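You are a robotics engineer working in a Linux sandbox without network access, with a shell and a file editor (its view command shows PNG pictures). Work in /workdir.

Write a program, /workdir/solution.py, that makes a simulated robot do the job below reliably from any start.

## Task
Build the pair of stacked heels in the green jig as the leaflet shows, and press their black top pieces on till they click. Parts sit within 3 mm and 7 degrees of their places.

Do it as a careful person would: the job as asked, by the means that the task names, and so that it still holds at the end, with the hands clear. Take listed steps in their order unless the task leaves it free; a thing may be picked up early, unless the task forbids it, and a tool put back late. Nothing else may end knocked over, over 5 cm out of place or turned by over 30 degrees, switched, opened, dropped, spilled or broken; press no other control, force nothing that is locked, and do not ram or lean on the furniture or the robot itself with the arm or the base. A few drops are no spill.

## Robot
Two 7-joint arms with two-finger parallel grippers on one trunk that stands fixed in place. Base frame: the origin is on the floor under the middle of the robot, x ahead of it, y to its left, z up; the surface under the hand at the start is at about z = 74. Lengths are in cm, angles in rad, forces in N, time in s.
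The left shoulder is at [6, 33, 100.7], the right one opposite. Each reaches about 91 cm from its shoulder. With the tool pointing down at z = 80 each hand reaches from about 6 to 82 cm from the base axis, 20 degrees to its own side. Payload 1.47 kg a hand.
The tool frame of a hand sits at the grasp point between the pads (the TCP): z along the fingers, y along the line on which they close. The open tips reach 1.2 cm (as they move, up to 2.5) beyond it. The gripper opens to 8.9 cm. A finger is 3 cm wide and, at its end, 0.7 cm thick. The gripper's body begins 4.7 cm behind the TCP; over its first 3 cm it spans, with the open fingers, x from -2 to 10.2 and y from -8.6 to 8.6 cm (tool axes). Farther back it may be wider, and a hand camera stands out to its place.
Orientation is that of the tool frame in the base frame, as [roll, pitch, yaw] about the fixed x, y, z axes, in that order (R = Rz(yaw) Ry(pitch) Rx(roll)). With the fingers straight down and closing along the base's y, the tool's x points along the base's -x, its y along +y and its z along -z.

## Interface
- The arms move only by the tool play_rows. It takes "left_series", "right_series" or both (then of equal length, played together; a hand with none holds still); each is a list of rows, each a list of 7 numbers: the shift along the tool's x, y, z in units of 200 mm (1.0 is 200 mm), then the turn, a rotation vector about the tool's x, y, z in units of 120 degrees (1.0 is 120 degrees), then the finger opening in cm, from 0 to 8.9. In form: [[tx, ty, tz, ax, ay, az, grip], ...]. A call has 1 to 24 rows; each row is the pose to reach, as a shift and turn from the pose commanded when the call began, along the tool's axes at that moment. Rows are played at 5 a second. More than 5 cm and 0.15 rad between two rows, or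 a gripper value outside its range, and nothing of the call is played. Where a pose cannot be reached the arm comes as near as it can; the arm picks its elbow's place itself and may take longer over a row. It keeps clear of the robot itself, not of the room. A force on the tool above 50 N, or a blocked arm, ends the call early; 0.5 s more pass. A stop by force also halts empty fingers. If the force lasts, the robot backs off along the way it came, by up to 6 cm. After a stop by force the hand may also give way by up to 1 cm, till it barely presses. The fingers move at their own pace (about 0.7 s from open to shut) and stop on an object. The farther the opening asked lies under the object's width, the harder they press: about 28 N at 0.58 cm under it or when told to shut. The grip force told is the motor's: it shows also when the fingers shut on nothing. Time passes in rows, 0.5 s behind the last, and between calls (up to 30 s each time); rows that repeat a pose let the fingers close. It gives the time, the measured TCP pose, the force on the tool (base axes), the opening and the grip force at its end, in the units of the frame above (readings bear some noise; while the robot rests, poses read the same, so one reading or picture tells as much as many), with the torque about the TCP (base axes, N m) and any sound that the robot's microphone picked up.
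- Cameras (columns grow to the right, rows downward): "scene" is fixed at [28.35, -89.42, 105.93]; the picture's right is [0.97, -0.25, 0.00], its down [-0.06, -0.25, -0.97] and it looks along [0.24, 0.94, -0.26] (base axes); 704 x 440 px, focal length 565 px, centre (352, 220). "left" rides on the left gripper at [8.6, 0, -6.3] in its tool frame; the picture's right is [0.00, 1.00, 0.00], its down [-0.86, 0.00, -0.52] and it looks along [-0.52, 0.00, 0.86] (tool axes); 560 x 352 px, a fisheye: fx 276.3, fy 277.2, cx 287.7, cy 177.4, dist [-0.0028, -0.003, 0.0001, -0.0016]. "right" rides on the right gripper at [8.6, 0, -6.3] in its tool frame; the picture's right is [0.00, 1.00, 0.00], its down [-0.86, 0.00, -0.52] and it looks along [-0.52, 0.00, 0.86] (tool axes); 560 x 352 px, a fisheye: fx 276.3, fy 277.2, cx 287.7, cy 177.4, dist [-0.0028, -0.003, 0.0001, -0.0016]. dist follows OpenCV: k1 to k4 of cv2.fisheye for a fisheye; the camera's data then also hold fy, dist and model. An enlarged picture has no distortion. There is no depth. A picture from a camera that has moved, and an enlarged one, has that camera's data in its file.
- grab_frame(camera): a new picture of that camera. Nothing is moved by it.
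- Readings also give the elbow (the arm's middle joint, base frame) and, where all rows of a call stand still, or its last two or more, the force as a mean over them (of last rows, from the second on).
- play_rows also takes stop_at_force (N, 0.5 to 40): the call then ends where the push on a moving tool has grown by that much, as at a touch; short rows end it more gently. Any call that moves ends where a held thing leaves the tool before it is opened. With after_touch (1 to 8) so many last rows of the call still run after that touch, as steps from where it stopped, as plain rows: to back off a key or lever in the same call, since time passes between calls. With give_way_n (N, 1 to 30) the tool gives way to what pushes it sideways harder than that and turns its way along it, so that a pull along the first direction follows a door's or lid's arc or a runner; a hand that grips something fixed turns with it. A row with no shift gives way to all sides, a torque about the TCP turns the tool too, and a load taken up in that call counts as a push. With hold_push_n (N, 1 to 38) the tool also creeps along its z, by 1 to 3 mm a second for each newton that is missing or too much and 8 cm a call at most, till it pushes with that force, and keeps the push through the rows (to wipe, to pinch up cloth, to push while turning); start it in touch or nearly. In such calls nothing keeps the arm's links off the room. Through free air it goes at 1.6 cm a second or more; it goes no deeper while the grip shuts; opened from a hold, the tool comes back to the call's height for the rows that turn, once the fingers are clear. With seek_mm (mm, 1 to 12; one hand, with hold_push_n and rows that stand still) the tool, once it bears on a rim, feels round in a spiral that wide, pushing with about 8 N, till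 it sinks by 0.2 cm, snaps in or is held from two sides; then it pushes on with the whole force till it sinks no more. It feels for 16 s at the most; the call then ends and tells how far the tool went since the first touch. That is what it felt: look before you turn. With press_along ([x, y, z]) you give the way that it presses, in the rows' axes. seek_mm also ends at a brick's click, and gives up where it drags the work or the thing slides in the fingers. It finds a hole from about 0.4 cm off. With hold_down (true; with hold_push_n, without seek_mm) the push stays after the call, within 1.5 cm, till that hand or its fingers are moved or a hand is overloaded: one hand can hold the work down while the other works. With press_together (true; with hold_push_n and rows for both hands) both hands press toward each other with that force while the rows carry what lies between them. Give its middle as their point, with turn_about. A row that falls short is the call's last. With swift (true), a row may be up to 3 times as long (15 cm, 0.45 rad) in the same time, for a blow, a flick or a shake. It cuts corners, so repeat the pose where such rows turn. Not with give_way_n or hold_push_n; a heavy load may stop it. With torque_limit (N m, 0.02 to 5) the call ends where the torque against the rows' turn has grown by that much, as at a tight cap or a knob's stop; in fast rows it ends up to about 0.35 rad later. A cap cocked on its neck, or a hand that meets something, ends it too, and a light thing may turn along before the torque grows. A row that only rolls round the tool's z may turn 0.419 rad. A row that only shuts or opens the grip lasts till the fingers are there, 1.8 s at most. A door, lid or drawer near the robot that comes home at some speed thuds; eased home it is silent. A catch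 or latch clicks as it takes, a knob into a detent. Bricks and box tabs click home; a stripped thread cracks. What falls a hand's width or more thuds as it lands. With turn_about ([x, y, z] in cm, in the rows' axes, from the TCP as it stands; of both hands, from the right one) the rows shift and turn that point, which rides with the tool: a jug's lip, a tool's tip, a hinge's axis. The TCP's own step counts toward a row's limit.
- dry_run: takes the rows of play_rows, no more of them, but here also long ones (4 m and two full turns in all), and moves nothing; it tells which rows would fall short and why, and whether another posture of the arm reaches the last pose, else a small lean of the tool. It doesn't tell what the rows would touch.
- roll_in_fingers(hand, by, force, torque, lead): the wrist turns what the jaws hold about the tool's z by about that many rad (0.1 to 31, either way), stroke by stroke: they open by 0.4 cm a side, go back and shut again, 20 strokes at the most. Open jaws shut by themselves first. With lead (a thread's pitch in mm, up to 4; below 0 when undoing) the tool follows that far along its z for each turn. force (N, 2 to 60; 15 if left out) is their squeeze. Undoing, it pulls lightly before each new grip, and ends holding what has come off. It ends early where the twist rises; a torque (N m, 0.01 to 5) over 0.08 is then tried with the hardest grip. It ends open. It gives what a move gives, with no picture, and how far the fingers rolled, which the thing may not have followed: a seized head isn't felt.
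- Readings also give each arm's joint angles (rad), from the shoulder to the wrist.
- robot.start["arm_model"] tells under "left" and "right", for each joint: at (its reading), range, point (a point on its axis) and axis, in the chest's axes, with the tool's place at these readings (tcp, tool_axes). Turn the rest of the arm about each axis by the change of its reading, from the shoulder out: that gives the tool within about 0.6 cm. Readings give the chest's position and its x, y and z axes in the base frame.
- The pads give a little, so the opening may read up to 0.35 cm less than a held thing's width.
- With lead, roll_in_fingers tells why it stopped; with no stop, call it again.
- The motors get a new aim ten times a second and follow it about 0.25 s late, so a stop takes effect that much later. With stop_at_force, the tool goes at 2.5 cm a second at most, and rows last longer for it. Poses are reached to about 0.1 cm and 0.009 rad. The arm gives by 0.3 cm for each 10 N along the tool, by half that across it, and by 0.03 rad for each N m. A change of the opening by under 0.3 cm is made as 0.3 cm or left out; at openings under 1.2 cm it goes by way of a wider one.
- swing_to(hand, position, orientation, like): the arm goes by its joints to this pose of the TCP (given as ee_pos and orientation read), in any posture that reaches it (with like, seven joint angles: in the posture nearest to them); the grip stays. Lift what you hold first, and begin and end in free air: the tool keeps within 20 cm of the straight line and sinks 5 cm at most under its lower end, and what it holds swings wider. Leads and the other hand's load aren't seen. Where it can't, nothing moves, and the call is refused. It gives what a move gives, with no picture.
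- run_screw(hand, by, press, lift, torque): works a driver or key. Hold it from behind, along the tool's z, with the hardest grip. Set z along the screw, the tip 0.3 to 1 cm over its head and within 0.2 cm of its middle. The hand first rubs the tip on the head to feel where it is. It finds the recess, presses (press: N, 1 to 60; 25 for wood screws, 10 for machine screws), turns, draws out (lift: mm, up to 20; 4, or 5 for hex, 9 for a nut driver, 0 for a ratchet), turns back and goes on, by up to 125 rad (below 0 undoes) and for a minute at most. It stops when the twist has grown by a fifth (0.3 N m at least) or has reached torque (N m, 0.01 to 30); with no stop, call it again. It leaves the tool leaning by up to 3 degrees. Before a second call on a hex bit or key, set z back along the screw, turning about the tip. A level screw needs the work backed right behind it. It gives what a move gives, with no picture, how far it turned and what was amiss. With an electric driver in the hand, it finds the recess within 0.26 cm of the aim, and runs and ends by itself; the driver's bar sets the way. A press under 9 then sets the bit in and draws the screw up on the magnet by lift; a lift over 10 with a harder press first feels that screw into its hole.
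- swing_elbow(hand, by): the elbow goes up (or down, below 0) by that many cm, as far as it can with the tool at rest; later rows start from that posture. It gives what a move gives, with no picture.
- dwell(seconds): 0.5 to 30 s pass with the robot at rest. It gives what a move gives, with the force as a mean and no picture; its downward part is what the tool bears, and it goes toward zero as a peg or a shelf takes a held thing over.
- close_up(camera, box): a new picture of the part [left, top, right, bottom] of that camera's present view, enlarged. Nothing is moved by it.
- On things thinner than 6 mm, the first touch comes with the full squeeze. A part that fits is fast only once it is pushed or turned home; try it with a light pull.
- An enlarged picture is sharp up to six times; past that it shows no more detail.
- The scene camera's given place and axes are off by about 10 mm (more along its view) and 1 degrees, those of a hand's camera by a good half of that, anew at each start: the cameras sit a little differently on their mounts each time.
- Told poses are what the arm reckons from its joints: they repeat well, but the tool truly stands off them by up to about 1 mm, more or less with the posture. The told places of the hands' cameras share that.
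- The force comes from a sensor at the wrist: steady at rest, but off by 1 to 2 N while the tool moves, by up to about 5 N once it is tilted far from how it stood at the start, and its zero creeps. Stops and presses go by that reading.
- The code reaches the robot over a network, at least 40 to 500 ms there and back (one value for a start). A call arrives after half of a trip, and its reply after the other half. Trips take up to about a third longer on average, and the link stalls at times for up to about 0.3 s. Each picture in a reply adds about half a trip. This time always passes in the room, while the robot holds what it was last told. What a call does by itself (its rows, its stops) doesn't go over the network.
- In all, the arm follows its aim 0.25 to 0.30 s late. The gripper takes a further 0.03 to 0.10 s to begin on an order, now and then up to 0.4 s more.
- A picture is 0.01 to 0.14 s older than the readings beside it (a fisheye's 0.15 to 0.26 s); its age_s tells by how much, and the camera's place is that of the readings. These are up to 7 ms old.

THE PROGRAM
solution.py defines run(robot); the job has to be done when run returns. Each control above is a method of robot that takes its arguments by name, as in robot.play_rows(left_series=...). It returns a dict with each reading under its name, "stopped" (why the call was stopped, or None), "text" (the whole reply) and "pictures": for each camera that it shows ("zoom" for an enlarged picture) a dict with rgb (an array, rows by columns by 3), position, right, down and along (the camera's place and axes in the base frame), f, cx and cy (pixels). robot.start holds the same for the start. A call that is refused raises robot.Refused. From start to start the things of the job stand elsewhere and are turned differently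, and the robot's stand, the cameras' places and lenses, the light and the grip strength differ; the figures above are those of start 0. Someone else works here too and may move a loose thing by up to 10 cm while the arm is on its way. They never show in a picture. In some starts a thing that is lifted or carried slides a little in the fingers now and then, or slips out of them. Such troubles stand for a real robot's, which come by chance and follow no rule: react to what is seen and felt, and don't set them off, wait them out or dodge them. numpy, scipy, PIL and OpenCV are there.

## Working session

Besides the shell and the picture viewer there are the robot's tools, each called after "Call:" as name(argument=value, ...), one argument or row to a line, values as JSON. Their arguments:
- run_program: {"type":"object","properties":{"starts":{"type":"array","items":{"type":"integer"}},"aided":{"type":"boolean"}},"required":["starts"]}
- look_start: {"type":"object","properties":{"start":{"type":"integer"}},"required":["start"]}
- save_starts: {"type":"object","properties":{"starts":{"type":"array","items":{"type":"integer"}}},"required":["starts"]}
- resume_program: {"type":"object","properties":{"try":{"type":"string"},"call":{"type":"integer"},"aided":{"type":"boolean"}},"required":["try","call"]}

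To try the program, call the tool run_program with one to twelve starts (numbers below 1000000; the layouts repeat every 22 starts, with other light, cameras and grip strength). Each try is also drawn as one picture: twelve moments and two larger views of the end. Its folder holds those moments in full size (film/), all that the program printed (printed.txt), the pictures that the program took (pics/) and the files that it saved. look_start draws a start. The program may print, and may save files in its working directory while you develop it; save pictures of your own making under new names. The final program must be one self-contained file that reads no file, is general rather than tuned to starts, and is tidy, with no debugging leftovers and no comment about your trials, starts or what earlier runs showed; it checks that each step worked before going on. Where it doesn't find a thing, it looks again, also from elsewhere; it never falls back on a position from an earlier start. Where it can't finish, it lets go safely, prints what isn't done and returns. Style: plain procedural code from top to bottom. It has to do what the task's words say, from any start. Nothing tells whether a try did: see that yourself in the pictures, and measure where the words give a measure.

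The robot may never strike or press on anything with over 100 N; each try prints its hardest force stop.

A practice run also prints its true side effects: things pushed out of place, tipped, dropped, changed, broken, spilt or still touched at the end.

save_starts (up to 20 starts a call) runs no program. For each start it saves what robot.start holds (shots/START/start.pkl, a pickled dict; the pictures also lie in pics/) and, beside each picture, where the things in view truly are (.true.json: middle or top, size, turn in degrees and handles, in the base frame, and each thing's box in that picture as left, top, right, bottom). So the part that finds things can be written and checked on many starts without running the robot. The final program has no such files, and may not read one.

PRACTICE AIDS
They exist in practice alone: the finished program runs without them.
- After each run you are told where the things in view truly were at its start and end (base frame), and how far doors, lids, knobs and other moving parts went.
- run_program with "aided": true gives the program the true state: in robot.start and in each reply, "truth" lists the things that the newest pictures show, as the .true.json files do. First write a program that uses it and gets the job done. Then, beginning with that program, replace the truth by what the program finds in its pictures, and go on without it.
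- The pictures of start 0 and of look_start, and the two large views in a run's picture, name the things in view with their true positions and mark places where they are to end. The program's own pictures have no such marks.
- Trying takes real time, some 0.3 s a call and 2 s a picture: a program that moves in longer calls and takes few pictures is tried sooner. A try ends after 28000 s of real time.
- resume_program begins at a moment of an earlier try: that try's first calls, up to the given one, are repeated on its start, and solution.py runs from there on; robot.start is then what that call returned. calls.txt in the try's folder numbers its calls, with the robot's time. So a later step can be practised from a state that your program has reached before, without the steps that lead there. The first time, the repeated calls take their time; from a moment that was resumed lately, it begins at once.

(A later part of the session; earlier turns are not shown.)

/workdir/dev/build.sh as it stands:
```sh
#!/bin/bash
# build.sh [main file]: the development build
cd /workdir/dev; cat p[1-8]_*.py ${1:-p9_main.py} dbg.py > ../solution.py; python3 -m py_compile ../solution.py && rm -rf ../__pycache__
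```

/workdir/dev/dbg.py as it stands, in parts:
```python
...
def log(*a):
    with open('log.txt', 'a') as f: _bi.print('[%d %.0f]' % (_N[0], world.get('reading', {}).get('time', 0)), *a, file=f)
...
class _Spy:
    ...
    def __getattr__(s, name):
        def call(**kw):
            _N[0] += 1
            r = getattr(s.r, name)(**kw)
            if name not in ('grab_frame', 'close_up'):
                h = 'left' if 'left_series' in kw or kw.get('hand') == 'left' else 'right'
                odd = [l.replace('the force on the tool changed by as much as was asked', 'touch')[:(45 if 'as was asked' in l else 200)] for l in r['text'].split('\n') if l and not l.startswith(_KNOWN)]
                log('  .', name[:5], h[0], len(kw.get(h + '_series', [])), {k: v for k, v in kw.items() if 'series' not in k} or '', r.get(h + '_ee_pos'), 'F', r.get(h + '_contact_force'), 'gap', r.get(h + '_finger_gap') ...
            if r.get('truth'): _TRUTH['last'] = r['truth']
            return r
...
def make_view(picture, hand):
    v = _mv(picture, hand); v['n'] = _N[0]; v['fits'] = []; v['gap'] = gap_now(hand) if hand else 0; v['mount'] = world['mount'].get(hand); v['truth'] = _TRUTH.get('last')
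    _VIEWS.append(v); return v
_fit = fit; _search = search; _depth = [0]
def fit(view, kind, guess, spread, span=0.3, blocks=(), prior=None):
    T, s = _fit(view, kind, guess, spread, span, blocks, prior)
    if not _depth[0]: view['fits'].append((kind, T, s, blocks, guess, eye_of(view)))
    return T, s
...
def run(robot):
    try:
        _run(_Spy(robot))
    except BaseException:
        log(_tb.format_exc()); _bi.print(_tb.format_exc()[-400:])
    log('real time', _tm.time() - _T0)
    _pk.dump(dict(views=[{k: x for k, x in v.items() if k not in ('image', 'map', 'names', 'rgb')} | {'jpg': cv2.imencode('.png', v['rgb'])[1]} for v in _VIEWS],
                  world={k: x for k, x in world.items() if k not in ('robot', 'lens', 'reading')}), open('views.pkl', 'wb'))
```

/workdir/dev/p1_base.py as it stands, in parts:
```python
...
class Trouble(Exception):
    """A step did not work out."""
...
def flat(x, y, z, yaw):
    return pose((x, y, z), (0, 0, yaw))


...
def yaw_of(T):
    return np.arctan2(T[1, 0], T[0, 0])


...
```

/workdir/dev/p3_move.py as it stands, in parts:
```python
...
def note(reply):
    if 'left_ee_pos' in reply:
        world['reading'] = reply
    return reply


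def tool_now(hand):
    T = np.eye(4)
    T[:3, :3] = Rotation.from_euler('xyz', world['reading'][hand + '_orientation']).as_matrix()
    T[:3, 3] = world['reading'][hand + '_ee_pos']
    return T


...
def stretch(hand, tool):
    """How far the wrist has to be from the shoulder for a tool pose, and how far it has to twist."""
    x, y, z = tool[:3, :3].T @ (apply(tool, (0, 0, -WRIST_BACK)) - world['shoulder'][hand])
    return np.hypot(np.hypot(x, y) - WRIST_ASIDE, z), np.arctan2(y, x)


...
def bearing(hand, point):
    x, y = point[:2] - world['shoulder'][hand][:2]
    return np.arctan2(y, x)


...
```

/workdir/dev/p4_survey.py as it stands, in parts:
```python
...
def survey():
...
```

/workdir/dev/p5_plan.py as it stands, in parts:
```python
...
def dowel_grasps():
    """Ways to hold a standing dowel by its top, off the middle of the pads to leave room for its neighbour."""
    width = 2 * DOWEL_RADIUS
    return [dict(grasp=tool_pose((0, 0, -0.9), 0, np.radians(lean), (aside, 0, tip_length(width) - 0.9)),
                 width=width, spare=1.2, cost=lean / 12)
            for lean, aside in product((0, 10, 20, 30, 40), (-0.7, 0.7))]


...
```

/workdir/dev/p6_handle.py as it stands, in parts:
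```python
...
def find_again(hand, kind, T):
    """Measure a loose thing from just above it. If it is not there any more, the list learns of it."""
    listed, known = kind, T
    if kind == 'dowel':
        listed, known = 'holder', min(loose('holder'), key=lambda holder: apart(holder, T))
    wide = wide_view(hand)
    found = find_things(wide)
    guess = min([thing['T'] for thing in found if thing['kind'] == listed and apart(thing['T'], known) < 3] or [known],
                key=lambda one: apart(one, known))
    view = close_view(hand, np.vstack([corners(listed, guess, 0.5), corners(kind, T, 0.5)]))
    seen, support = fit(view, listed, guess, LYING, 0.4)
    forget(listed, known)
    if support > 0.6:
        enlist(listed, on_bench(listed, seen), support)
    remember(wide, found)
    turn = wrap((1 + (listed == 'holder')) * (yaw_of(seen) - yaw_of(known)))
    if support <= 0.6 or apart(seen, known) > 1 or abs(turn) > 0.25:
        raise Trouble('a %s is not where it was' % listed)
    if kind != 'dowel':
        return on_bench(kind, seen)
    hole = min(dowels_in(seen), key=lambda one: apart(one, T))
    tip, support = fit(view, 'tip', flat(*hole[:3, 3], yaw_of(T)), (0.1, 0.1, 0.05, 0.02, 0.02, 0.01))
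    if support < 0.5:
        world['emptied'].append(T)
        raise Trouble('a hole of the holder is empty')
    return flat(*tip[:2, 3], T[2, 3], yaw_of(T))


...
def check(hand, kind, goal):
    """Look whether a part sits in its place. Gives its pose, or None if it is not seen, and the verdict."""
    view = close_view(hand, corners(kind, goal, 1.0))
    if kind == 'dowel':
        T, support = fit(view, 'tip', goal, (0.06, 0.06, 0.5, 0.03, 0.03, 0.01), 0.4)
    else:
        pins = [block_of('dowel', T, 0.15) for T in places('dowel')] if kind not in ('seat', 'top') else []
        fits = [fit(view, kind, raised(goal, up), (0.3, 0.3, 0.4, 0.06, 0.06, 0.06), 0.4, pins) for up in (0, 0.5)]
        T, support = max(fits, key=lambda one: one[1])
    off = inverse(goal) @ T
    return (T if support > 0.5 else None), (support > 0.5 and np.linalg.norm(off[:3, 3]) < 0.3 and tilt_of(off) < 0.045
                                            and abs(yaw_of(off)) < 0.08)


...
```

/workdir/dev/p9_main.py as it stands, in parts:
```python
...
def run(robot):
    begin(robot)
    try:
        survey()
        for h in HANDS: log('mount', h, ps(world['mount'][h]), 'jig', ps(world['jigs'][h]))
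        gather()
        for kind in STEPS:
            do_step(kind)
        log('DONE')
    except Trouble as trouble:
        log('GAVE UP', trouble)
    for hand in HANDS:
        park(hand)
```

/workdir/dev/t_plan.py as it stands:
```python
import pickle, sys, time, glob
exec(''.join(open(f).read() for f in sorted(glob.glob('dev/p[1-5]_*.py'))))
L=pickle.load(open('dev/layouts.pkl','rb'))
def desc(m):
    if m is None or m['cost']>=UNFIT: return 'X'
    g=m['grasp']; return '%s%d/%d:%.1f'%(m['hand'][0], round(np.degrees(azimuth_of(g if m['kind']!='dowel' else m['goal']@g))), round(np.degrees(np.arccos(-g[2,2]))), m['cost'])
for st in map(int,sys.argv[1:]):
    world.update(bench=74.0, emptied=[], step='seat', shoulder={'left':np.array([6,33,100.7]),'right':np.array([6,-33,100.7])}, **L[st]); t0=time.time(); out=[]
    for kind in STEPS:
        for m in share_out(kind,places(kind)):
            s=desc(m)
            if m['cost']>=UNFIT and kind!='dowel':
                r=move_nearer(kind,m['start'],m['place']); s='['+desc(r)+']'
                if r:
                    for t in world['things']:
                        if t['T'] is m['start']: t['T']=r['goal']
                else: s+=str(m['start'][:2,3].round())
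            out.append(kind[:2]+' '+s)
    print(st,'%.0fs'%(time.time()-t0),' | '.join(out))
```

View /tmp/a.png

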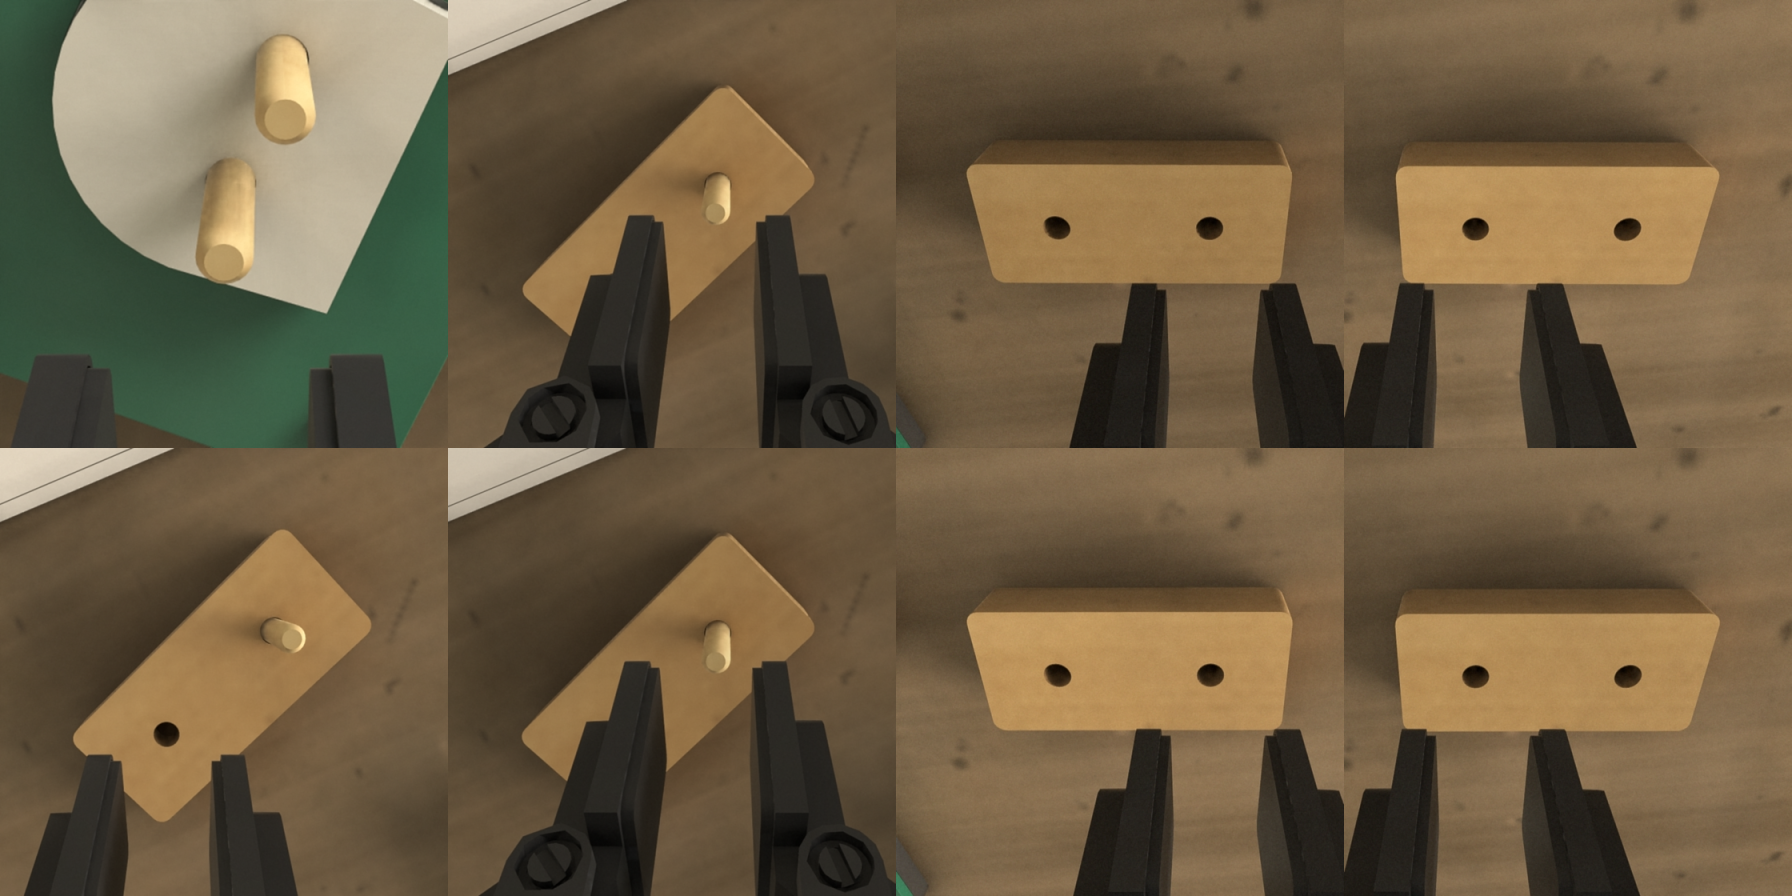

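```bash
cd /workdir; grep -E "load dowel|feel dowel" runs/009_start1/log.txt | cut -c1-170; cat runs/009_start*/log.txt | grep "load dowel" | sed 's/.*load dowel //' | cut -c1-62 | paste - - | head -24; python3 dev/show.py 009_start1 $(grep "load dowel" runs/009_start1/log.txt | sed 's/\[\([0-9]*\) .*/\1/' | head -6) s=1.0 cols=3
```

```text
[81 219] load dowel (-0.04 0.11 -0.03 | -0.1 0.3 0.0) ['0.62', '0.57'] [('heel dowel', [58.9, -26.6, 83.7], 0.0, 0)]
[84 229] feel dowel True [ 0.02  0.   -0.06]
[94 251] load dowel (0.45 0.06 0.38 | -1.2 -7.6 0.0) ['0.53', '0.67'] [('heel dowel', [58.9, -24.4, 83.8], 0.0, 0)]
[97 260] feel dowel False [0.08 0.01 1.32]
[99 263] load dowel (-0.79 0.08 -0.49 | 2.6 6.8 0.2) ['0.48', '0.60'] [('heel dowel', [58.5, -25.2, 83.5], 0.0, 8)]
[104 276] feel dowel True [0.06 0.04 0.78]
(-0.04 0.11 -0.03 | -0.1 0.3 0.0) ['0.62', '0.57'] [('heel dow	(0.45 0.06 0.38 | -1.2 -7.6 0.0) ['0.53', '0.67'] [('heel dowe
(-0.79 0.08 -0.49 | 2.6 6.8 0.2) ['0.48', '0.60'] [('heel dowe	(-0.11 -0.09 -0.01 | 0.3 0.2 -0.0) ['0.77'] [('heel dowel', [5
(-0.01 -0.07 -0.01 | -0.3 0.5 0.0) ['0.84'] [('heel dowel', [5	(-0.13 0.12 -0.01 | -0.7 0.2 0.0) ['0.80'] [('heel dowel', [58
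(-0.12 0.09 -0.00 | -0.4 -0.1 -0.0) ['0.82'] [('heel dowel', [	(-0.12 -0.04 0.01 | 0.1 -0.5 0.0) ['0.85'] [('heel dowel', [58
(-0.01 -0.01 -0.03 | -0.1 0.8 0.0) ['0.84'] [('heel dowel', [5	(0.11 0.02 -0.04 | 0.3 0.8 -0.0) ['0.87'] [('heel dowel', [63.
(-0.05 0.03 -0.02 | 0.2 0.3 -0.0) ['0.77'] [('heel dowel', [63	(0.01 -0.01 -0.08 | -0.0 0.3 -0.0) ['0.82'] [('heel dowel', [6
(-0.06 -0.06 -0.03 | -0.3 0.6 0.0) ['0.82'] [('heel dowel', [5	(-0.12 -0.03 0.00 | -0.1 0.3 0.0) ['0.87'] [('heel dowel', [58
(0.05 -0.01 -0.06 | -0.4 0.7 0.0) ['0.75'] [('heel dowel', [58	(-0.09 0.00 -0.06 | -0.2 0.5 -0.0) ['0.80'] [('heel dowel', [5
(-0.16 -0.08 0.02 | 0.2 0.2 -0.0) ['0.78'] [('heel dowel', [58	(-0.03 -0.06 -0.03 | 0.3 0.7 -0.0) ['0.81'] [('heel dowel', [5
(-0.03 0.10 -0.06 | -0.1 0.3 -0.0) ['0.77'] [('heel dowel', [5	(0.00 0.06 -0.09 | 0.0 0.3 -0.0) ['0.81'] [('heel dowel', [58.
(-0.25 0.14 0.01 | -0.5 -0.0 0.0) ['0.82'] [('heel dowel', [59	(0.03 -0.03 -0.04 | -0.2 1.0 0.0) ['0.85'] [('heel dowel', [58
(-0.02 0.02 -0.02 | -0.2 0.4 0.0) ['0.88'] [('heel dowel', [58	(-0.19 0.09 0.01 | -0.1 -0.1 0.0) ['0.84'] [('heel dowel', [58
(0.11 -0.05 -0.04 | -0.2 0.8 0.0) ['0.79'] [('heel dowel', [64	(-0.16 -0.05 0.04 | -0.1 -0.5 -0.0) ['0.77'] [('heel dowel', [
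(-0.11 -0.05 0.01 | 0.1 0.1 -0.0) ['0.84'] [('heel dowel', [58	(-0.10 -0.03 0.00 | 0.0 0.1 0.0) ['0.85'] [('heel dowel', [58.
(0.11 0.10 -0.05 | -0.3 1.0 0.0) ['0.77'] [('heel dowel', [58.	(0.06 -0.09 -0.04 | 0.3 0.7 -0.0) ['0.74'] [('heel dowel', [58
(0.16 -0.12 -0.07 | 0.3 1.3 -0.0) ['0.85'] [('heel dowel', [64	(0.07 -0.11 -0.06 | 0.2 0.7 -0.0) ['0.71'] [('heel dowel', [64
(-0.00 0.07 -0.06 | -0.1 0.6 0.0) ['0.80'] [('heel dowel', [63	(-0.16 0.09 0.03 | 0.1 -0.4 0.0) ['0.85'] [('heel dowel', [67.
(-0.04 0.11 -0.04 | -0.4 0.5 0.0) ['0.81'] [('heel dowel', [59	(-0.16 0.09 0.01 | 0.0 0.3 -0.0) ['0.82'] [('heel dowel', [59.
(0.03 -0.08 -0.08 | -0.1 0.6 -0.0) ['0.82'] [('heel dowel', [5	(-0.07 0.11 -0.09 | -0.4 0.4 -0.0) ['0.74'] [('heel dowel', [5
```

View /tmp/a.png

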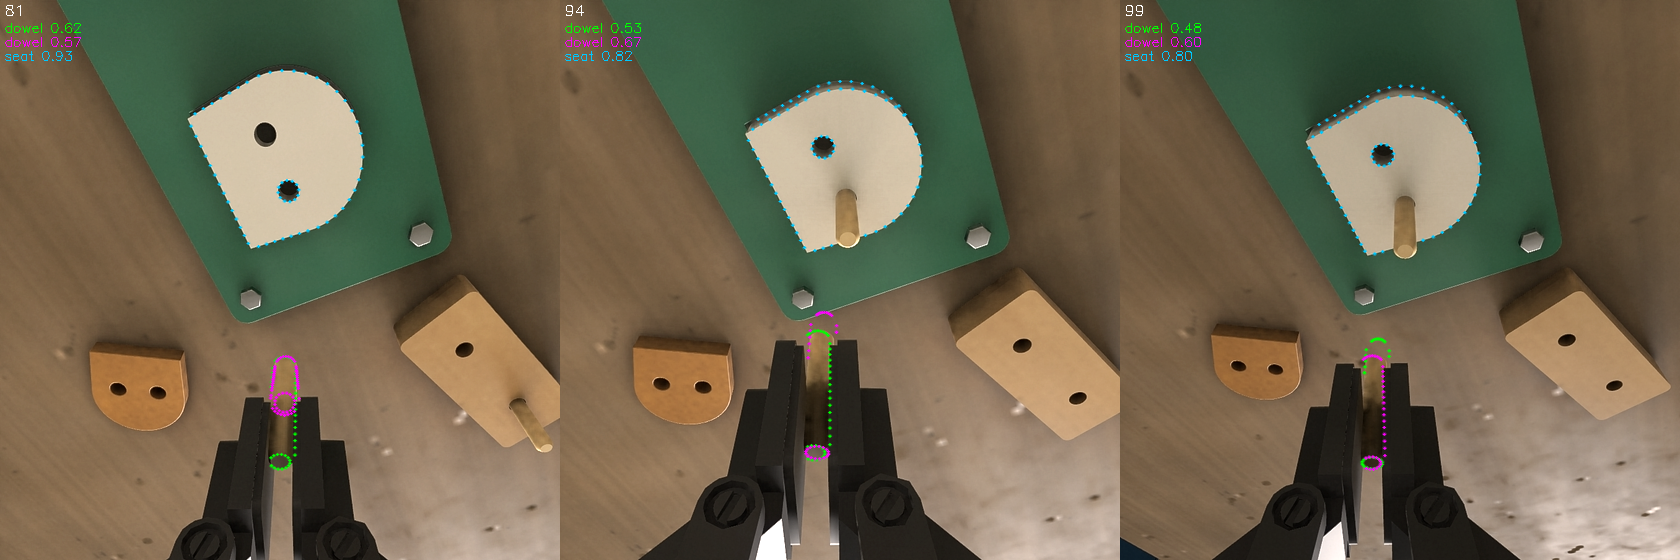

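```bash
cd /workdir; cat runs/009_start*/log.txt | grep " load " | grep -v "load dowel" | awk '{ s=$0; gsub(/[()]/,"",s); split(s,a," "); if (a[5]^2+a[6]^2+a[7]^2>0.09 || a[9]^2+a[10]^2+a[11]^2>9) print substr($0,1,150)}'; echo; cat runs/009_start*/log.txt | grep " feel " | awk '{print $4,$5}' | sort | uniq -c; for s in 5 7; do grep -B4 -A6 "left the tool; the commanded pose is now the measured one'" runs/009_start$s/log.txt | grep -v -E "TROUBLE|DROPPED|placed" | cut -c1-150; done
```

```text
[78 219] load seat (0.59 -0.00 0.03 | 0.0 1.4 -0.2) ['0.38', '0.88'] [('heel seat', [61.1, -4.5, 82.1], -90.0, 2)]
[166 446] load brown (0.50 0.05 -0.08 | 0.5 0.9 0.0) ['0.39', '0.75'] [('heel lift', [61.2, 0.5, 81.9], -90.0, 0)]

     11 brown True
      1 dowel False
     37 dowel True
      9 seat False
     22 seat True
[56 160] ===== seat right 3.2 (57.42 -37.80 75.42 | 0.0 0.0 54.2) (61.23 5.94 76.55 | 0.0 0.0 -90.0) (0.00 0.05 1.33 | 180.0 0.0 180.0) 
[57 160]   . play_ r 7  [57.35, -37.81, 83.2] F [-0.3, -0.4, 0.4] gap 7.31 0.1 
[60 164]   . play_ r 20 {'stop_at_force': 5} [57.39, -37.75, 76.76] F [-0.2, -0.4, 0.2] gap 7.31 0.1 
[61 171]   . play_ r 3  [57.4, -37.75, 76.79] F [0.0, -0.7, 0.3] gap 5.69 21.7 
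[62 173]   . play_ r 24  [57.4, -37.7, 83.02] F [-0.4, -0.3, -0.2] gap 4.79 0.1 ['stopped in row 7 (right hand): the held thing left the tool; the com
[63 175]   . play_ r 23  [53.36, -37.31, 94.12] F [-0.3, -0.6, 0.2] gap 4.79 0.1 
[65 180]   . play_ r 5  [53.36, -37.32, 94.12] F [-0.3, -0.8, 0.0] gap 8.89 0.1 
[66 183] ===== seat right 3.2 (58.21 -36.73 75.51 | -0.0 0.0 51.9) (61.23 5.94 76.55 | 0.0 0.0 -90.0) (0.00 0.05 1.33 | 180.0 0.0 180.0) 
[67 183]   . play_ r 23  [58.2, -36.71, 83.28] F [-0.1, -0.1, 0.4] gap 7.27 0.0 
--
[149 402] ===== brown left 1.1 (62.44 36.17 75.03 | -0.4 -0.1 142.9) (61.23 5.94 77.55 | 0.0 0.0 -90.0) (0.00 -0.03 1.37 | 180.0 0.0 180.0) 
[150 402]   . play_ l 19  [62.41, 36.17, 83.23] F [-0.1, -0.4, -0.4] gap 7.2 0.0 
[153 407]   . play_ l 21 {'stop_at_force': 5} [62.54, 36.19, 76.28] F [-0.2, -0.4, -0.4] gap 7.2 0.0 
[154 414]   . play_ l 3  [62.55, 36.19, 76.31] F [-0.3, -0.2, -0.1] gap 5.54 21.4 
[155 416]   . play_ l 24  [61.78, 15.27, 83.92] F [0.3, 0.1, -0.2] gap 4.68 0.1 ['stopped in row 21 (left hand): the held thing left the tool; the com
[156 420]   . play_ l 14  [57.88, 16.52, 94.16] F [0.3, -0.3, 0.4] gap 4.68 0.1 
[158 424]   . play_ l 5  [57.89, 16.52, 94.17] F [0.3, -0.5, 0.1] gap 8.89 0.1 
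[159 426] ===== brown left 1.3 (61.13 18.39 74.98 | 0.0 -0.0 -153.4) (61.23 5.94 77.55 | 0.0 0.0 -90.0) (0.00 -0.03 1.37 | 180.0 0.0 180.0) 
[160 426]   . play_ l 12  [61.09, 18.47, 83.28] F [-0.5, 0.0, -0.2] gap 7.09 0.1 
[158 434]   . play_ r 18  [35.84, -45.96, 97.93] F [-0.3, 0.4, 0.0] gap 7.12 0.0 
[159 440]   . play_ l 17  [45.37, 12.05, 83.25] F [0.8, 0.5, 0.3] gap 7.12 0.0 
[162 444]   . play_ l 21 {'stop_at_force': 5} [45.36, 12.12, 76.33] F [0.4, 0.5, 0.0] gap 7.12 0.0 
[163 450]   . play_ l 3  [45.35, 12.13, 76.35] F [0.6, 0.4, 0.2] gap 5.4 27.5 
[164 452]   . play_ l 24  [49.73, 8.93, 83.96] F [0.2, 0.5, 0.0] gap 4.6 0.1 ['stopped in row 14 (left hand): the held thing left the tool; the comman
[165 456]   . play_ l 10  [46.1, 10.95, 94.18] F [0.3, 0.4, 0.1] gap 4.6 0.1 
[167 459]   . play_ l 5  [46.12, 10.94, 94.18] F [0.3, 0.4, -0.1] gap 8.88 0.0 
[168 462] ===== tan left 0.7 (46.91 9.89 75.05 | 0.0 0.0 2.4) (61.14 -3.96 78.54 | 0.0 0.0 -90.0) (0.00 -0.10 1.40 | 180.0 0.0 0.0) 
```

```bash
cd /workdir/dev; python3 - <<'E'
import re
s=open('dbg.py').read()
s=s.replace("""    _VIEWS.append(v); return v""","""    _VIEWS.append({k: x for k, x in v.items() if k not in ('image', 'rgb')} | {'jpg': cv2.imencode('.png', v['rgb'])[1]}); return v""")
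s=s.replace("""dict(views=[{k: x for k, x in v.items() if k not in ('image', 'map', 'names', 'rgb')} | {'jpg': cv2.imencode('.png', v['rgb'])[1]} for v in _VIEWS],""","dict(views=_VIEWS,")
s=s.replace("""if l and not l.startswith(_KNOWN)]""","""if l and (not l.startswith(_KNOWN) or ' hand ' in l)]""")
s=s.replace("""r.get(h + '_finger_force'), odd or '')""","""r.get(h + '_finger_force'), 'J', ' '.join('%.1f' % j for j in r.get(h + '_joint angles', [])), 'E', r.get(h + '_elbow', [0])[-1], odd or '')""")
open('dbg.py','w').write(s)
s=open('p5_plan.py').read()
s=s.replace("product((0, 10, 20, 30, 40), (-0.7, 0.7))","product((0, 10, 20, 30, 40), (0.4,))")
open('p5_plan.py','w').write(s)
s=open('p6_handle.py').read()
s=s.replace("""    tip, support = fit(view, 'tip', flat(*hole[:3, 3], yaw_of(T)), (0.1, 0.1, 0.05, 0.02, 0.02, 0.01))
    if support < 0.5:
        world['emptied'].append(T)
        raise Trouble('a hole of the holder is empty')
    return flat(*tip[:2, 3], T[2, 3], yaw_of(T))
""","""    return flat(*hole[:2, 3], T[2, 3], yaw_of(T))
""")
s=s.replace("np.linalg.norm(off[:3, 3]) < 0.3 and","np.linalg.norm(off[:3, 3]) < 0.45 and")
open('p6_handle.py','w').write(s)
s=open('p9_main.py').read()
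s=s.replace("""        survey()
""","""        for hand in HANDS:
            tool = tool_now(hand)
            like = [-SIDE[hand] * bearing(hand, tool[:3, 3]), 0.3, 0, 1.8, 0, 1.2, SIDE[hand] * stretch(hand, tool)[1]]
            log(like, world['reading'][hand + '_joint angles'])
            note(robot.swing_to(hand=hand, position=list(tool[:3, 3]), orientation=list(world['reading'][hand + '_orientation']), like=[float(v) for v in like]))
            world['aim'][hand] = tool_now(hand)
        survey()
""")
open('p9_main.py','w').write(s)
E
python3 t_plan.py 0 1 2 3 4 5 6 7 8 9 10 11 2>&1 | cut -c1-200 | tail -30; ./build.sh
```

```text
Traceback (most recent call last):
  File "/workdir/dev/t_plan.py", line 3, in <module>
    L=pickle.load(open('dev/layouts.pkl','rb'))
                  ~~~~^^^^^^^^^^^^^^^^^^^^^^^^
FileNotFoundError: [Errno 2] No such file or directory: 'dev/layouts.pkl'
```

```bash
cd /workdir; python3 dev/t_plan.py 0 1 2 3 4 5 6 7 8 9 10 11 2>&1 | cut -c1-250 | tail -30; cat dev/t_plan.py
```

```text
0 4s se r180/0:3.1 | se l0/20:5.1 | do r68/0:1.4 | do l-68/0:1.4 | do r68/0:1.4 | do l-68/0:1.4 | br r180/0:1.0 | br l180/0:1.1 | ta r180/0:0.8 | ta l180/0:0.9 | re r180/0:0.7 | re r180/0:1.0 | to l0/0:0.9 | to r0/10:2.1
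1 4s se r0/0:3.2 | se r180/0:3.4 | do r69/0:1.4 | do r69/0:1.5 | do l-67/10:2.6 | do l-67/10:3.4 | br r180/0:0.9 | br r-90/20:3.4 | ta l0/0:0.7 | ta r180/0:0.8 | re r180/10:1.6 | re r-90/20:3.4 | to l0/0:0.7 | to r0/10:2.4
2 4s se r180/0:3.0 | se r0/0:3.0 | do r68/0:1.4 | do r68/0:1.4 | do l-68/20:4.1 | do l-68/20:4.4 | br r180/0:1.0 | br l180/0:1.4 | ta l0/0:1.1 | ta r180/0:1.3 | re r0/0:0.8 | re r180/0:1.0 | to l0/0:1.2 | to [r-90/40:4.8]
3 4s se l0/0:3.0 | se r180/0:3.0 | do r68/0:1.5 | do r-68/0:1.5 | do l68/0:2.0 | do l-68/10:2.8 | br r180/0:0.9 | br r0/0:1.0 | ta r180/0:0.9 | ta l0/0:0.9 | re r180/0:0.9 | re r180/0:1.2 | to l0/0:0.7 | to r180/0:1.0
4 4s se r180/0:3.0 | se [r-90/20:3.0] | do r69/0:1.4 | do r-67/0:1.6 | do l-67/10:2.7 | do l69/10:3.0 | br r180/0:0.9 | br l0/0:0.9 | ta r180/0:1.2 | ta l0/0:1.4 | re l180/0:0.9 | re r0/0:1.0 | to r0/0:0.9 | to l180/0:0.9
5 5s se r180/0:3.3 | se l0/0:3.3 | do l-68/0:1.4 | do r68/0:1.4 | do r68/0:1.4 | do l-68/0:1.5 | br l180/0:1.1 | br r90/10:2.6 | ta r180/0:0.7 | ta l0/0:0.8 | re r0/0:0.8 | re r0/0:1.2 | to r180/0:0.7 | to r180/0:1.0
6 4s se r0/0:3.1 | se r0/0:3.2 | do l-68/0:1.4 | do r-68/0:1.6 | do l68/0:1.8 | do r68/10:2.7 | br l0/0:0.9 | br r0/0:1.1 | ta l0/20:2.9 | ta [r180/30:2.8] | re l180/0:0.9 | re r180/0:1.1 | to r0/0:0.8 | to l180/0:0.9
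7 4s se r180/0:3.0 | se r90/10:4.8 | do l-68/0:1.4 | do l68/0:1.6 | do r-68/0:2.0 | do r68/10:2.7 | br l0/0:0.9 | br r0/0:1.0 | ta l0/0:0.8 | ta r180/0:0.9 | re r180/0:0.9 | re r180/0:1.2 | to r180/0:0.8 | to l180/0:0.9
8 4s se r0/0:3.1 | se r0/0:3.1 | do r68/0:1.4 | do l-68/0:1.5 | do r-68/0:1.5 | do l68/0:2.0 | br r0/0:1.1 | br r180/0:1.1 | ta l90/0:1.6 | ta [r-90/30:3.8] | re r0/0:0.9 | re r180/0:1.0 | to l180/0:1.3 | to [r-143/50:6.8]
9 4s se r0/0:3.1 | se r0/0:3.1 | do l-68/0:1.4 | do l68/0:1.6 | do r68/10:3.0 | do r-68/10:3.1 | br l0/0:1.0 | br r0/0:1.0 | ta r180/0:0.7 | ta r180/0:1.2 | re l0/0:0.7 | re r180/0:0.9 | to r180/0:0.7 | to r0/0:0.8
10 5s se l0/0:2.9 | se l180/0:3.2 | do r68/0:1.4 | do l-68/0:1.4 | do r68/0:1.4 | do l-68/0:1.4 | br r180/0:1.1 | br l0/0:1.1 | ta r180/0:0.8 | ta r180/20:2.6 | re l0/0:0.9 | re r180/0:0.9 | to r180/0:0.8 | to r180/10:1.8
11 4s se r0/0:3.1 | se l0/0:3.1 | do l-67/0:1.4 | do r69/0:1.5 | do r-67/0:1.5 | do r69/0:1.5 | br r180/0:1.1 | br l180/10:2.3 | ta r180/0:0.7 | ta r180/0:0.7 | re r0/0:0.9 | re r0/0:0.9 | to r180/0:0.9 | to l0/0:1.0
import pickle, sys, time, glob
exec(''.join(open(f).read() for f in sorted(glob.glob('dev/p[1-5]_*.py'))))
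L=pickle.load(open('dev/layouts.pkl','rb'))
def desc(m):
    if m is None or m['cost']>=UNFIT: return 'X'
    g=m['grasp']; return '%s%d/%d:%.1f'%(m['hand'][0], round(np.degrees(azimuth_of(g if m['kind']!='dowel' else m['goal']@g))), round(np.degrees(np.arccos(-g[2,2]))), m['cost'])
for st in map(int,sys.argv[1:]):
    world.update(bench=74.0, emptied=[], step='seat', shoulder={'left':np.array([6,33,100.7]),'right':np.array([6,-33,100.7])}, **L[st]); t0=time.time(); out=[]
    for kind in STEPS:
        for m in share_out(kind,places(kind)):
            s=desc(m)
            if m['cost']>=UNFIT and kind!='dowel':
                r=move_nearer(kind,m['start'],m['place']); s='['+desc(r)+']'
                if r:
                    for t in world['things']:
                        if t['T'] is m['start']: t['T']=r['goal']
                else: s+=str(m['start'][:2,3].round())
            out.append(kind[:2]+' '+s)
    print(st,'%.0fs'%(time.time()-t0),' | '.join(out))
```

Call:
run_program(
  starts=[0,3,11,9],
  aided=true,
)

```text
start 0: the program ran to its end; ended at 233 s after 83 calls; force stops 0; side effects: none; picture: runs/011_start0/film.png
truly, at the start (base frame, cm): heel seat middle [77.3, 2.4, 74.7], turned -59.0 degrees; heel dowel middle [71.9, 25.6, 76.9], turned -61.0 degrees; heel dowel middle [74.3, 21.2, 76.9], turned -61.0 degrees; heel lift middle [35.1, 12.8, 74.5], turned 114.0 degrees; heel lift middle [39.7, 29.0, 74.5], turned 135.0 degrees; heel lift middle [39.7, 3.1, 74.5], turned -145.0 degrees; heel seat middle [49.0, -31.6, 74.7], turned -109.0 degrees; heel dowel middle [62.2, -22.0, 76.9], turned -57.0 degrees; heel dowel middle [65.0, -26.1, 76.9], turned -57.0 degrees; heel lift middle [42.0, -15.3, 74.5],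 turned 136.0 degrees; heel lift middle [64.8, -38.1, 74.5], turned -131.0 degrees; heel lift middle [49.3, -43.2, 74.5], turned -79.0 degrees; top piece middle [48.7, 45.1, 74.5], turned 101.0 degrees; top piece middle [78.8, -23.6, 74.5], turned 53.0 degrees; dowel holder middle [73.1, 23.4, 75.0], turned -61.0 degrees; dowel holder middle [63.6, -24.1, 75.0], turned -57.0 degrees
truly, at the end (base frame, cm): heel seat middle [61.2, -6.0, 75.7], turned -90.0 degrees; heel dowel middle [71.9, 25.6, 76.9], turned -61.0 degrees; heel dowel middle [74.3, 21.2, 76.9], turned -61.0 degrees; heel lift middle [35.1, 12.8, 74.5], turned 114.0 degrees; heel lift middle [39.7, 29.0, 74.5], turned 135.0 degrees; heel lift middle [39.7, 3.1, 74.5], turned -145.0 degrees; heel seat middle [61.2, 5.9, 75.7], turned -90.0 degrees; heel dowel middle [62.2, -22.0, 76.9], turned -57.0 degrees; heel dowel middle [65.0, -26.1, 76.9], turned -57.0 degrees; heel lift middle [42.0, -15.3, 74.5], turned 136.0 degrees; heel lift middle [64.8, -38.1, 74.5], turned -131.0 degrees; heel lift middle [49.3, -43.2, 74.5], turned -79.0 degrees; top piece middle [48.7, 45.1, 74.5], turned 101.0 degrees; top piece middle [78.8, -23.6, 74.5], turned 53.0 degrees; dowel holder middle [63.6, -24.1, 75.0], turned -57.0 degrees

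start 3: the program ran to its end; ended at 662 s after 277 calls; force stops 0; side effects: none; picture: runs/011_start3/film.png
truly, at the start (base frame, cm): heel seat middle [41.4, -3.9, 74.7], turned -82.0 degrees; heel dowel middle [73.2, 10.7, 76.9], turned -64.0 degrees; heel dowel middle [75.4, 6.2, 76.9], turned -64.0 degrees; heel lift middle [42.7, -17.0, 74.5], turned 165.0 degrees; heel lift middle [50.8, -17.3, 74.5], turned -15.0 degrees; heel lift middle [74.1, -14.1, 74.5], turned -104.0 degrees; heel seat middle [73.0, -26.7, 74.7], turned 157.0 degrees; heel dowel middle [65.9, -35.3, 76.9], turned -82.0 degrees; heel dowel middle [66.6, -40.2, 76.9], turned -82.0 degrees; heel lift middle [48.1, -31.3, 74.5], turned 22.0 degrees; heel lift middle [57.0, -37.2, 74.5], turned -115.0 degrees; heel lift middle [67.6, -49.4, 74.5], turned 81.0 degrees; top piece middle [65.5, 24.3, 74.5], turned 12.0 degrees; top piece middle [34.8, -47.0, 74.5], turned -107.0 degrees
truly, at the end (base frame, cm): heel seat middle [61.3, -9.0, 75.7], turned -90.0 degrees; heel dowel middle [60.9, -10.1, 77.7], turned 11.0 degrees; heel dowel middle [60.9, -7.9, 77.7], turned -124.0 degrees; heel lift middle [61.3, -9.0, 77.0], turned -89.0 degrees; heel lift middle [61.2, -9.0, 78.0], turned -90.0 degrees; heel lift middle [61.2, -21.1, 79.0], turned -92.0 degrees; heel seat middle [61.3, -21.0, 75.7], turned -90.0 degrees; heel dowel middle [60.9, -22.1, 77.7], turned -36.0 degrees; heel dowel middle [61.0, -19.9, 77.8], turned -148.0 degrees; heel lift middle [61.3, -21.0, 77.0], turned -91.0 degrees; heel lift middle [61.3, -21.0, 78.0], turned -91.0 degrees; heel lift middle [61.1, -9.0, 79.0], turned -91.0 degrees; top piece middle [61.0, -9.0, 80.2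], turned -90.0 degrees; top piece middle [61.2, -21.1, 80.0], turned -93.0 degrees; dowel holder middle [66.3, -37.8, 75.0], turned -82.0 degrees

start 11: the program ran to its end; ended at 464 s after 177 calls; force stops 0; side effects: none; picture: runs/011_start11/film.png
truly, at the start (base frame, cm): heel seat middle [72.0, 21.0, 74.7], turned -101.0 degrees; heel dowel middle [60.6, 9.8, 76.9], turned -84.0 degrees; heel dowel middle [61.1, 4.8, 76.9], turned -84.0 degrees; heel lift middle [73.0, 3.7, 74.5], turned 155.0 degrees; heel lift middle [48.4, 7.2, 74.5], turned -150.0 degrees; heel lift middle [42.4, -11.9, 74.5], turned 72.0 degrees; heel seat middle [33.2, -24.5, 74.7], turned 55.0 degrees; heel dowel middle [74.4, -36.7, 76.9], turned -122.0 degrees; heel dowel middle [71.8, -40.9, 76.9], turned -122.0 degrees; heel lift middle [47.2, -21.1, 74.5], turned 112.0 degrees; heel lift middle [37.5, -44.3, 74.5], turned 162.0 degrees; heel lift middle [63.7, -51.5, 74.5], turned 36.0 degrees; top piece middle [47.2, 30.8, 74.5], turned 124.0 degrees; top piece middle [46.0, -35.2, 74.5], turned 103.0 degrees; dowel holder middle [60.8, 7.3, 75.0], turned -84.0 degrees
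truly, at the end (base frame, cm): heel seat middle [61.3, -9.1, 75.7], turned -90.0 degrees; heel dowel middle [60.9, -8.0, 77.7], turned -167.0 degrees; heel dowel middle [60.9, -19.9, 77.7], turned -179.0 degrees; heel lift middle [61.3, -9.1, 77.0], turned -90.0 degrees; heel lift middle [48.4, 7.2, 74.5], turned -150.0 degrees; heel lift middle [42.4, -11.9, 74.5], turned 72.0 degrees; heel seat middle [61.3, -21.0, 75.7], turned -91.0 degrees; heel dowel middle [60.9, -22.1, 77.7], turned -95.0 degrees; heel dowel middle [60.9, -10.2, 77.7], turned -45.0 degrees; heel lift middle [61.3, -21.0, 77.0], turned -91.0 degrees; heel lift middle [37.5, -44.3, 74.5], turned 162.0 degrees; heel lift middle [63.7, -51.5, 74.5], turned 36.0 degrees; top piece middle [47.2, 30.8, 74.5], turned 124.0 degrees; top piece middle [46.0, -35.2, 74.5], turned 103.0 degrees; dowel holder middle [73.1, -38.9, 75.0], turned -123.0 degrees

start 9: the program ran to its end; ended at 207 s after 74 calls; force stops 0; side effects: none; picture: runs/011_start9/film.png
truly, at the start (base frame, cm): heel seat middle [56.2, 8.7, 74.7], turned 83.0 degrees; heel dowel middle [67.6, 20.2, 76.9], turned -117.0 degrees; heel dowel middle [65.3, 15.7, 76.9], turned -117.0 degrees; heel lift middle [47.8, 32.4, 74.5], turned -59.0 degrees; heel lift middle [72.6, -8.2, 74.5], turned 165.0 degrees; heel lift middle [45.8, 9.4, 74.5], turned -11.0 degrees; heel seat middle [73.2, -30.3, 74.7], turned -17.0 degrees; heel dowel middle [81.2, -31.2, 76.9], turned -89.0 degrees; heel dowel middle [81.3, -36.2, 76.9], turned -89.0 degrees; heel lift middle [45.1, -21.6, 74.5], turned -13.0 degrees; heel lift middle [69.5, -44.7, 74.5], turned 153.0 degrees; heel lift middle [37.8, -43.9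, 74.5], turned -110.0 degrees; top piece middle [42.6, -7.1, 74.5], turned 34.0 degrees; top piece middle [53.5, -31.5, 74.5], turned -173.0 degrees; dowel holder middle [81.3, -33.7, 75.0], turned -89.0 degrees; dowel holder middle [66.4, 17.9, 75.0], turned -117.0 degrees
truly, at the end (base frame, cm): heel seat middle [56.2, 8.7, 74.7], turned 83.0 degrees; heel dowel middle [67.6, 20.2, 76.9], turned -117.0 degrees; heel dowel middle [65.3, 15.7, 76.9], turned -117.0 degrees; heel lift middle [47.8, 32.4, 74.5], turned -59.0 degrees; heel lift middle [72.6, -8.2, 74.5], turned 165.0 degrees; heel lift middle [45.8, 9.4, 74.5], turned -11.0 degrees; heel seat middle [61.2, -16.0, 75.7], turned -90.0 degrees; heel dowel middle [81.2, -31.2, 76.9], turned -89.0 degrees; heel dowel middle [81.3, -36.2, 76.9], turned -89.0 degrees; heel lift middle [45.1, -21.6, 74.5], turned -13.0 degrees; heel lift middle [69.5, -44.7, 74.5], turned 153.0 degrees; heel lift middle [37.8, -43.9, 74.5], turned -110.0 degrees; top piece middle [42.6, -7.1, 74.5], turned 34.0 degrees; top piece middle [53.5, -31.5, 74.5], turned -173.0 degrees
```

```bash
cd /workdir; ls runs | tail -6; for s in 0 9 11 3; do echo "== $s"; grep -E 'TROUBLE|GAVE|DONE|Traceback|Error|real time' runs/011_start$s/log.txt | cut -c1-200 | head -8; done; grep -B12 -m1 'TROUBLE' runs/011_start0/log.txt | cut -c1-260
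```

```text
009_start9
010_start0
011_start0
011_start11
011_start3
011_start9
== 0
[81 225] TROUBLE a seat does not sit in its place []
[81 225] GAVE UP a seat does not sit in its place
[83 233] real time 234.9026072025299
== 9
[64 188] TROUBLE the right hand did not get where it was sent (None) []
[65 189] TROUBLE the right hand did not get where it was sent (None) []
[66 191] TROUBLE the right hand did not get where it was sent (None) []
[67 192] TROUBLE the right hand did not get where it was sent (None) []
[68 194] TROUBLE the right hand did not get where it was sent (None) []
[69 195] TROUBLE the right hand did not get where it was sent (None) []
[70 197] TROUBLE the right hand did not get where it was sent (None) []
[71 198] TROUBLE the right hand did not get where it was sent (None) []
== 11
[138 363] TROUBLE the right hand did not get where it was sent (stopped in row 10 (right hand): the held thing left the tool; the commanded pose is now the measured one) []
[175 456] TROUBLE a brown does not sit in its place []
[175 456] GAVE UP a brown does not sit in its place
[177 464] real time 462.49526715278625
== 3
[275 655] DONE
[277 662] real time 907.2485921382904
[73 207]   . play_ l 10 {'stop_at_force': 3.5} [61.19, -5.38, 78.79] F [0.4, 0.4, -0.2] gap 5.69 27.5 J -2.2 -0.9 2.6 1.5 1.0 0.9 -1.6 E 116.51 ['stopped in row 7 (left hand): touch; the comm']
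[73 209] feel seat False [-0.02  0.07  0.45]
[74 209]   . play_ l 12  [61.14, -0.52, 84.91] F [0.2, 0.4, -0.9] gap 5.69 27.0 J -2.2 -0.7 2.6 1.6 0.9 1.0 -1.6 E 120.51 
[75 212] load seat (-0.00 0.01 -0.01 | -0.1 0.0 -0.0) ['0.85'] [('heel seat', [61.1, -1.0, 82.3], -90.0, 0)]
[75 212] place [('pocket', '(61.23 -5.93 75.50 |', '0.67')]
[76 212]   . play_ l 23 {'stop_at_force': 5} [61.21, -5.47, 79.29] F [0.2, 0.5, -0.9] gap 5.69 27.1 J -2.2 -0.8 2.6 1.5 1.0 0.9 -1.6 E 116.62 
[77 218]   . play_ l 10 {'stop_at_force': 3.5} [61.18, -5.52, 78.41] F [0.1, 0.4, -0.7] gap 5.69 27.1 J -2.2 -0.9 2.6 1.5 1.0 0.9 -1.6 E 116.22 
[78 220]   . play_ l 2 {'stop_at_force': 5} [61.2, -5.49, 78.36] F [0.4, 0.4, -0.1] gap 5.69 27.8 J -2.2 -0.9 2.6 1.5 1.0 0.9 -1.6 E 116.19 
[78 222] feel seat True [0.   0.   0.02]
[79 222]   . play_ l 3  [61.2, -5.47, 78.24] F [0.2, 0.5, -0.4] gap 7.27 0.1 J -2.2 -0.9 2.6 1.5 1.0 0.9 -1.6 E 116.19 
[80 223]   . play_ l 7  [61.16, -5.46, 84.26] F [0.1, 0.4, -0.6] gap 7.27 0.1 J -2.2 -0.8 2.6 1.5 0.9 1.0 -1.5 E 118.49 
[81 225] placed seat False False (61.23 -5.93 76.49 | 0.0 0.0 -90.3) (61.24 -6.00 76.47 | 1.0 4.7 -90.8) [('heel seat', [61.2, -6.0, 75.7], -90.0, 0)]
[81 225] TROUBLE a seat does not sit in its place []
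```

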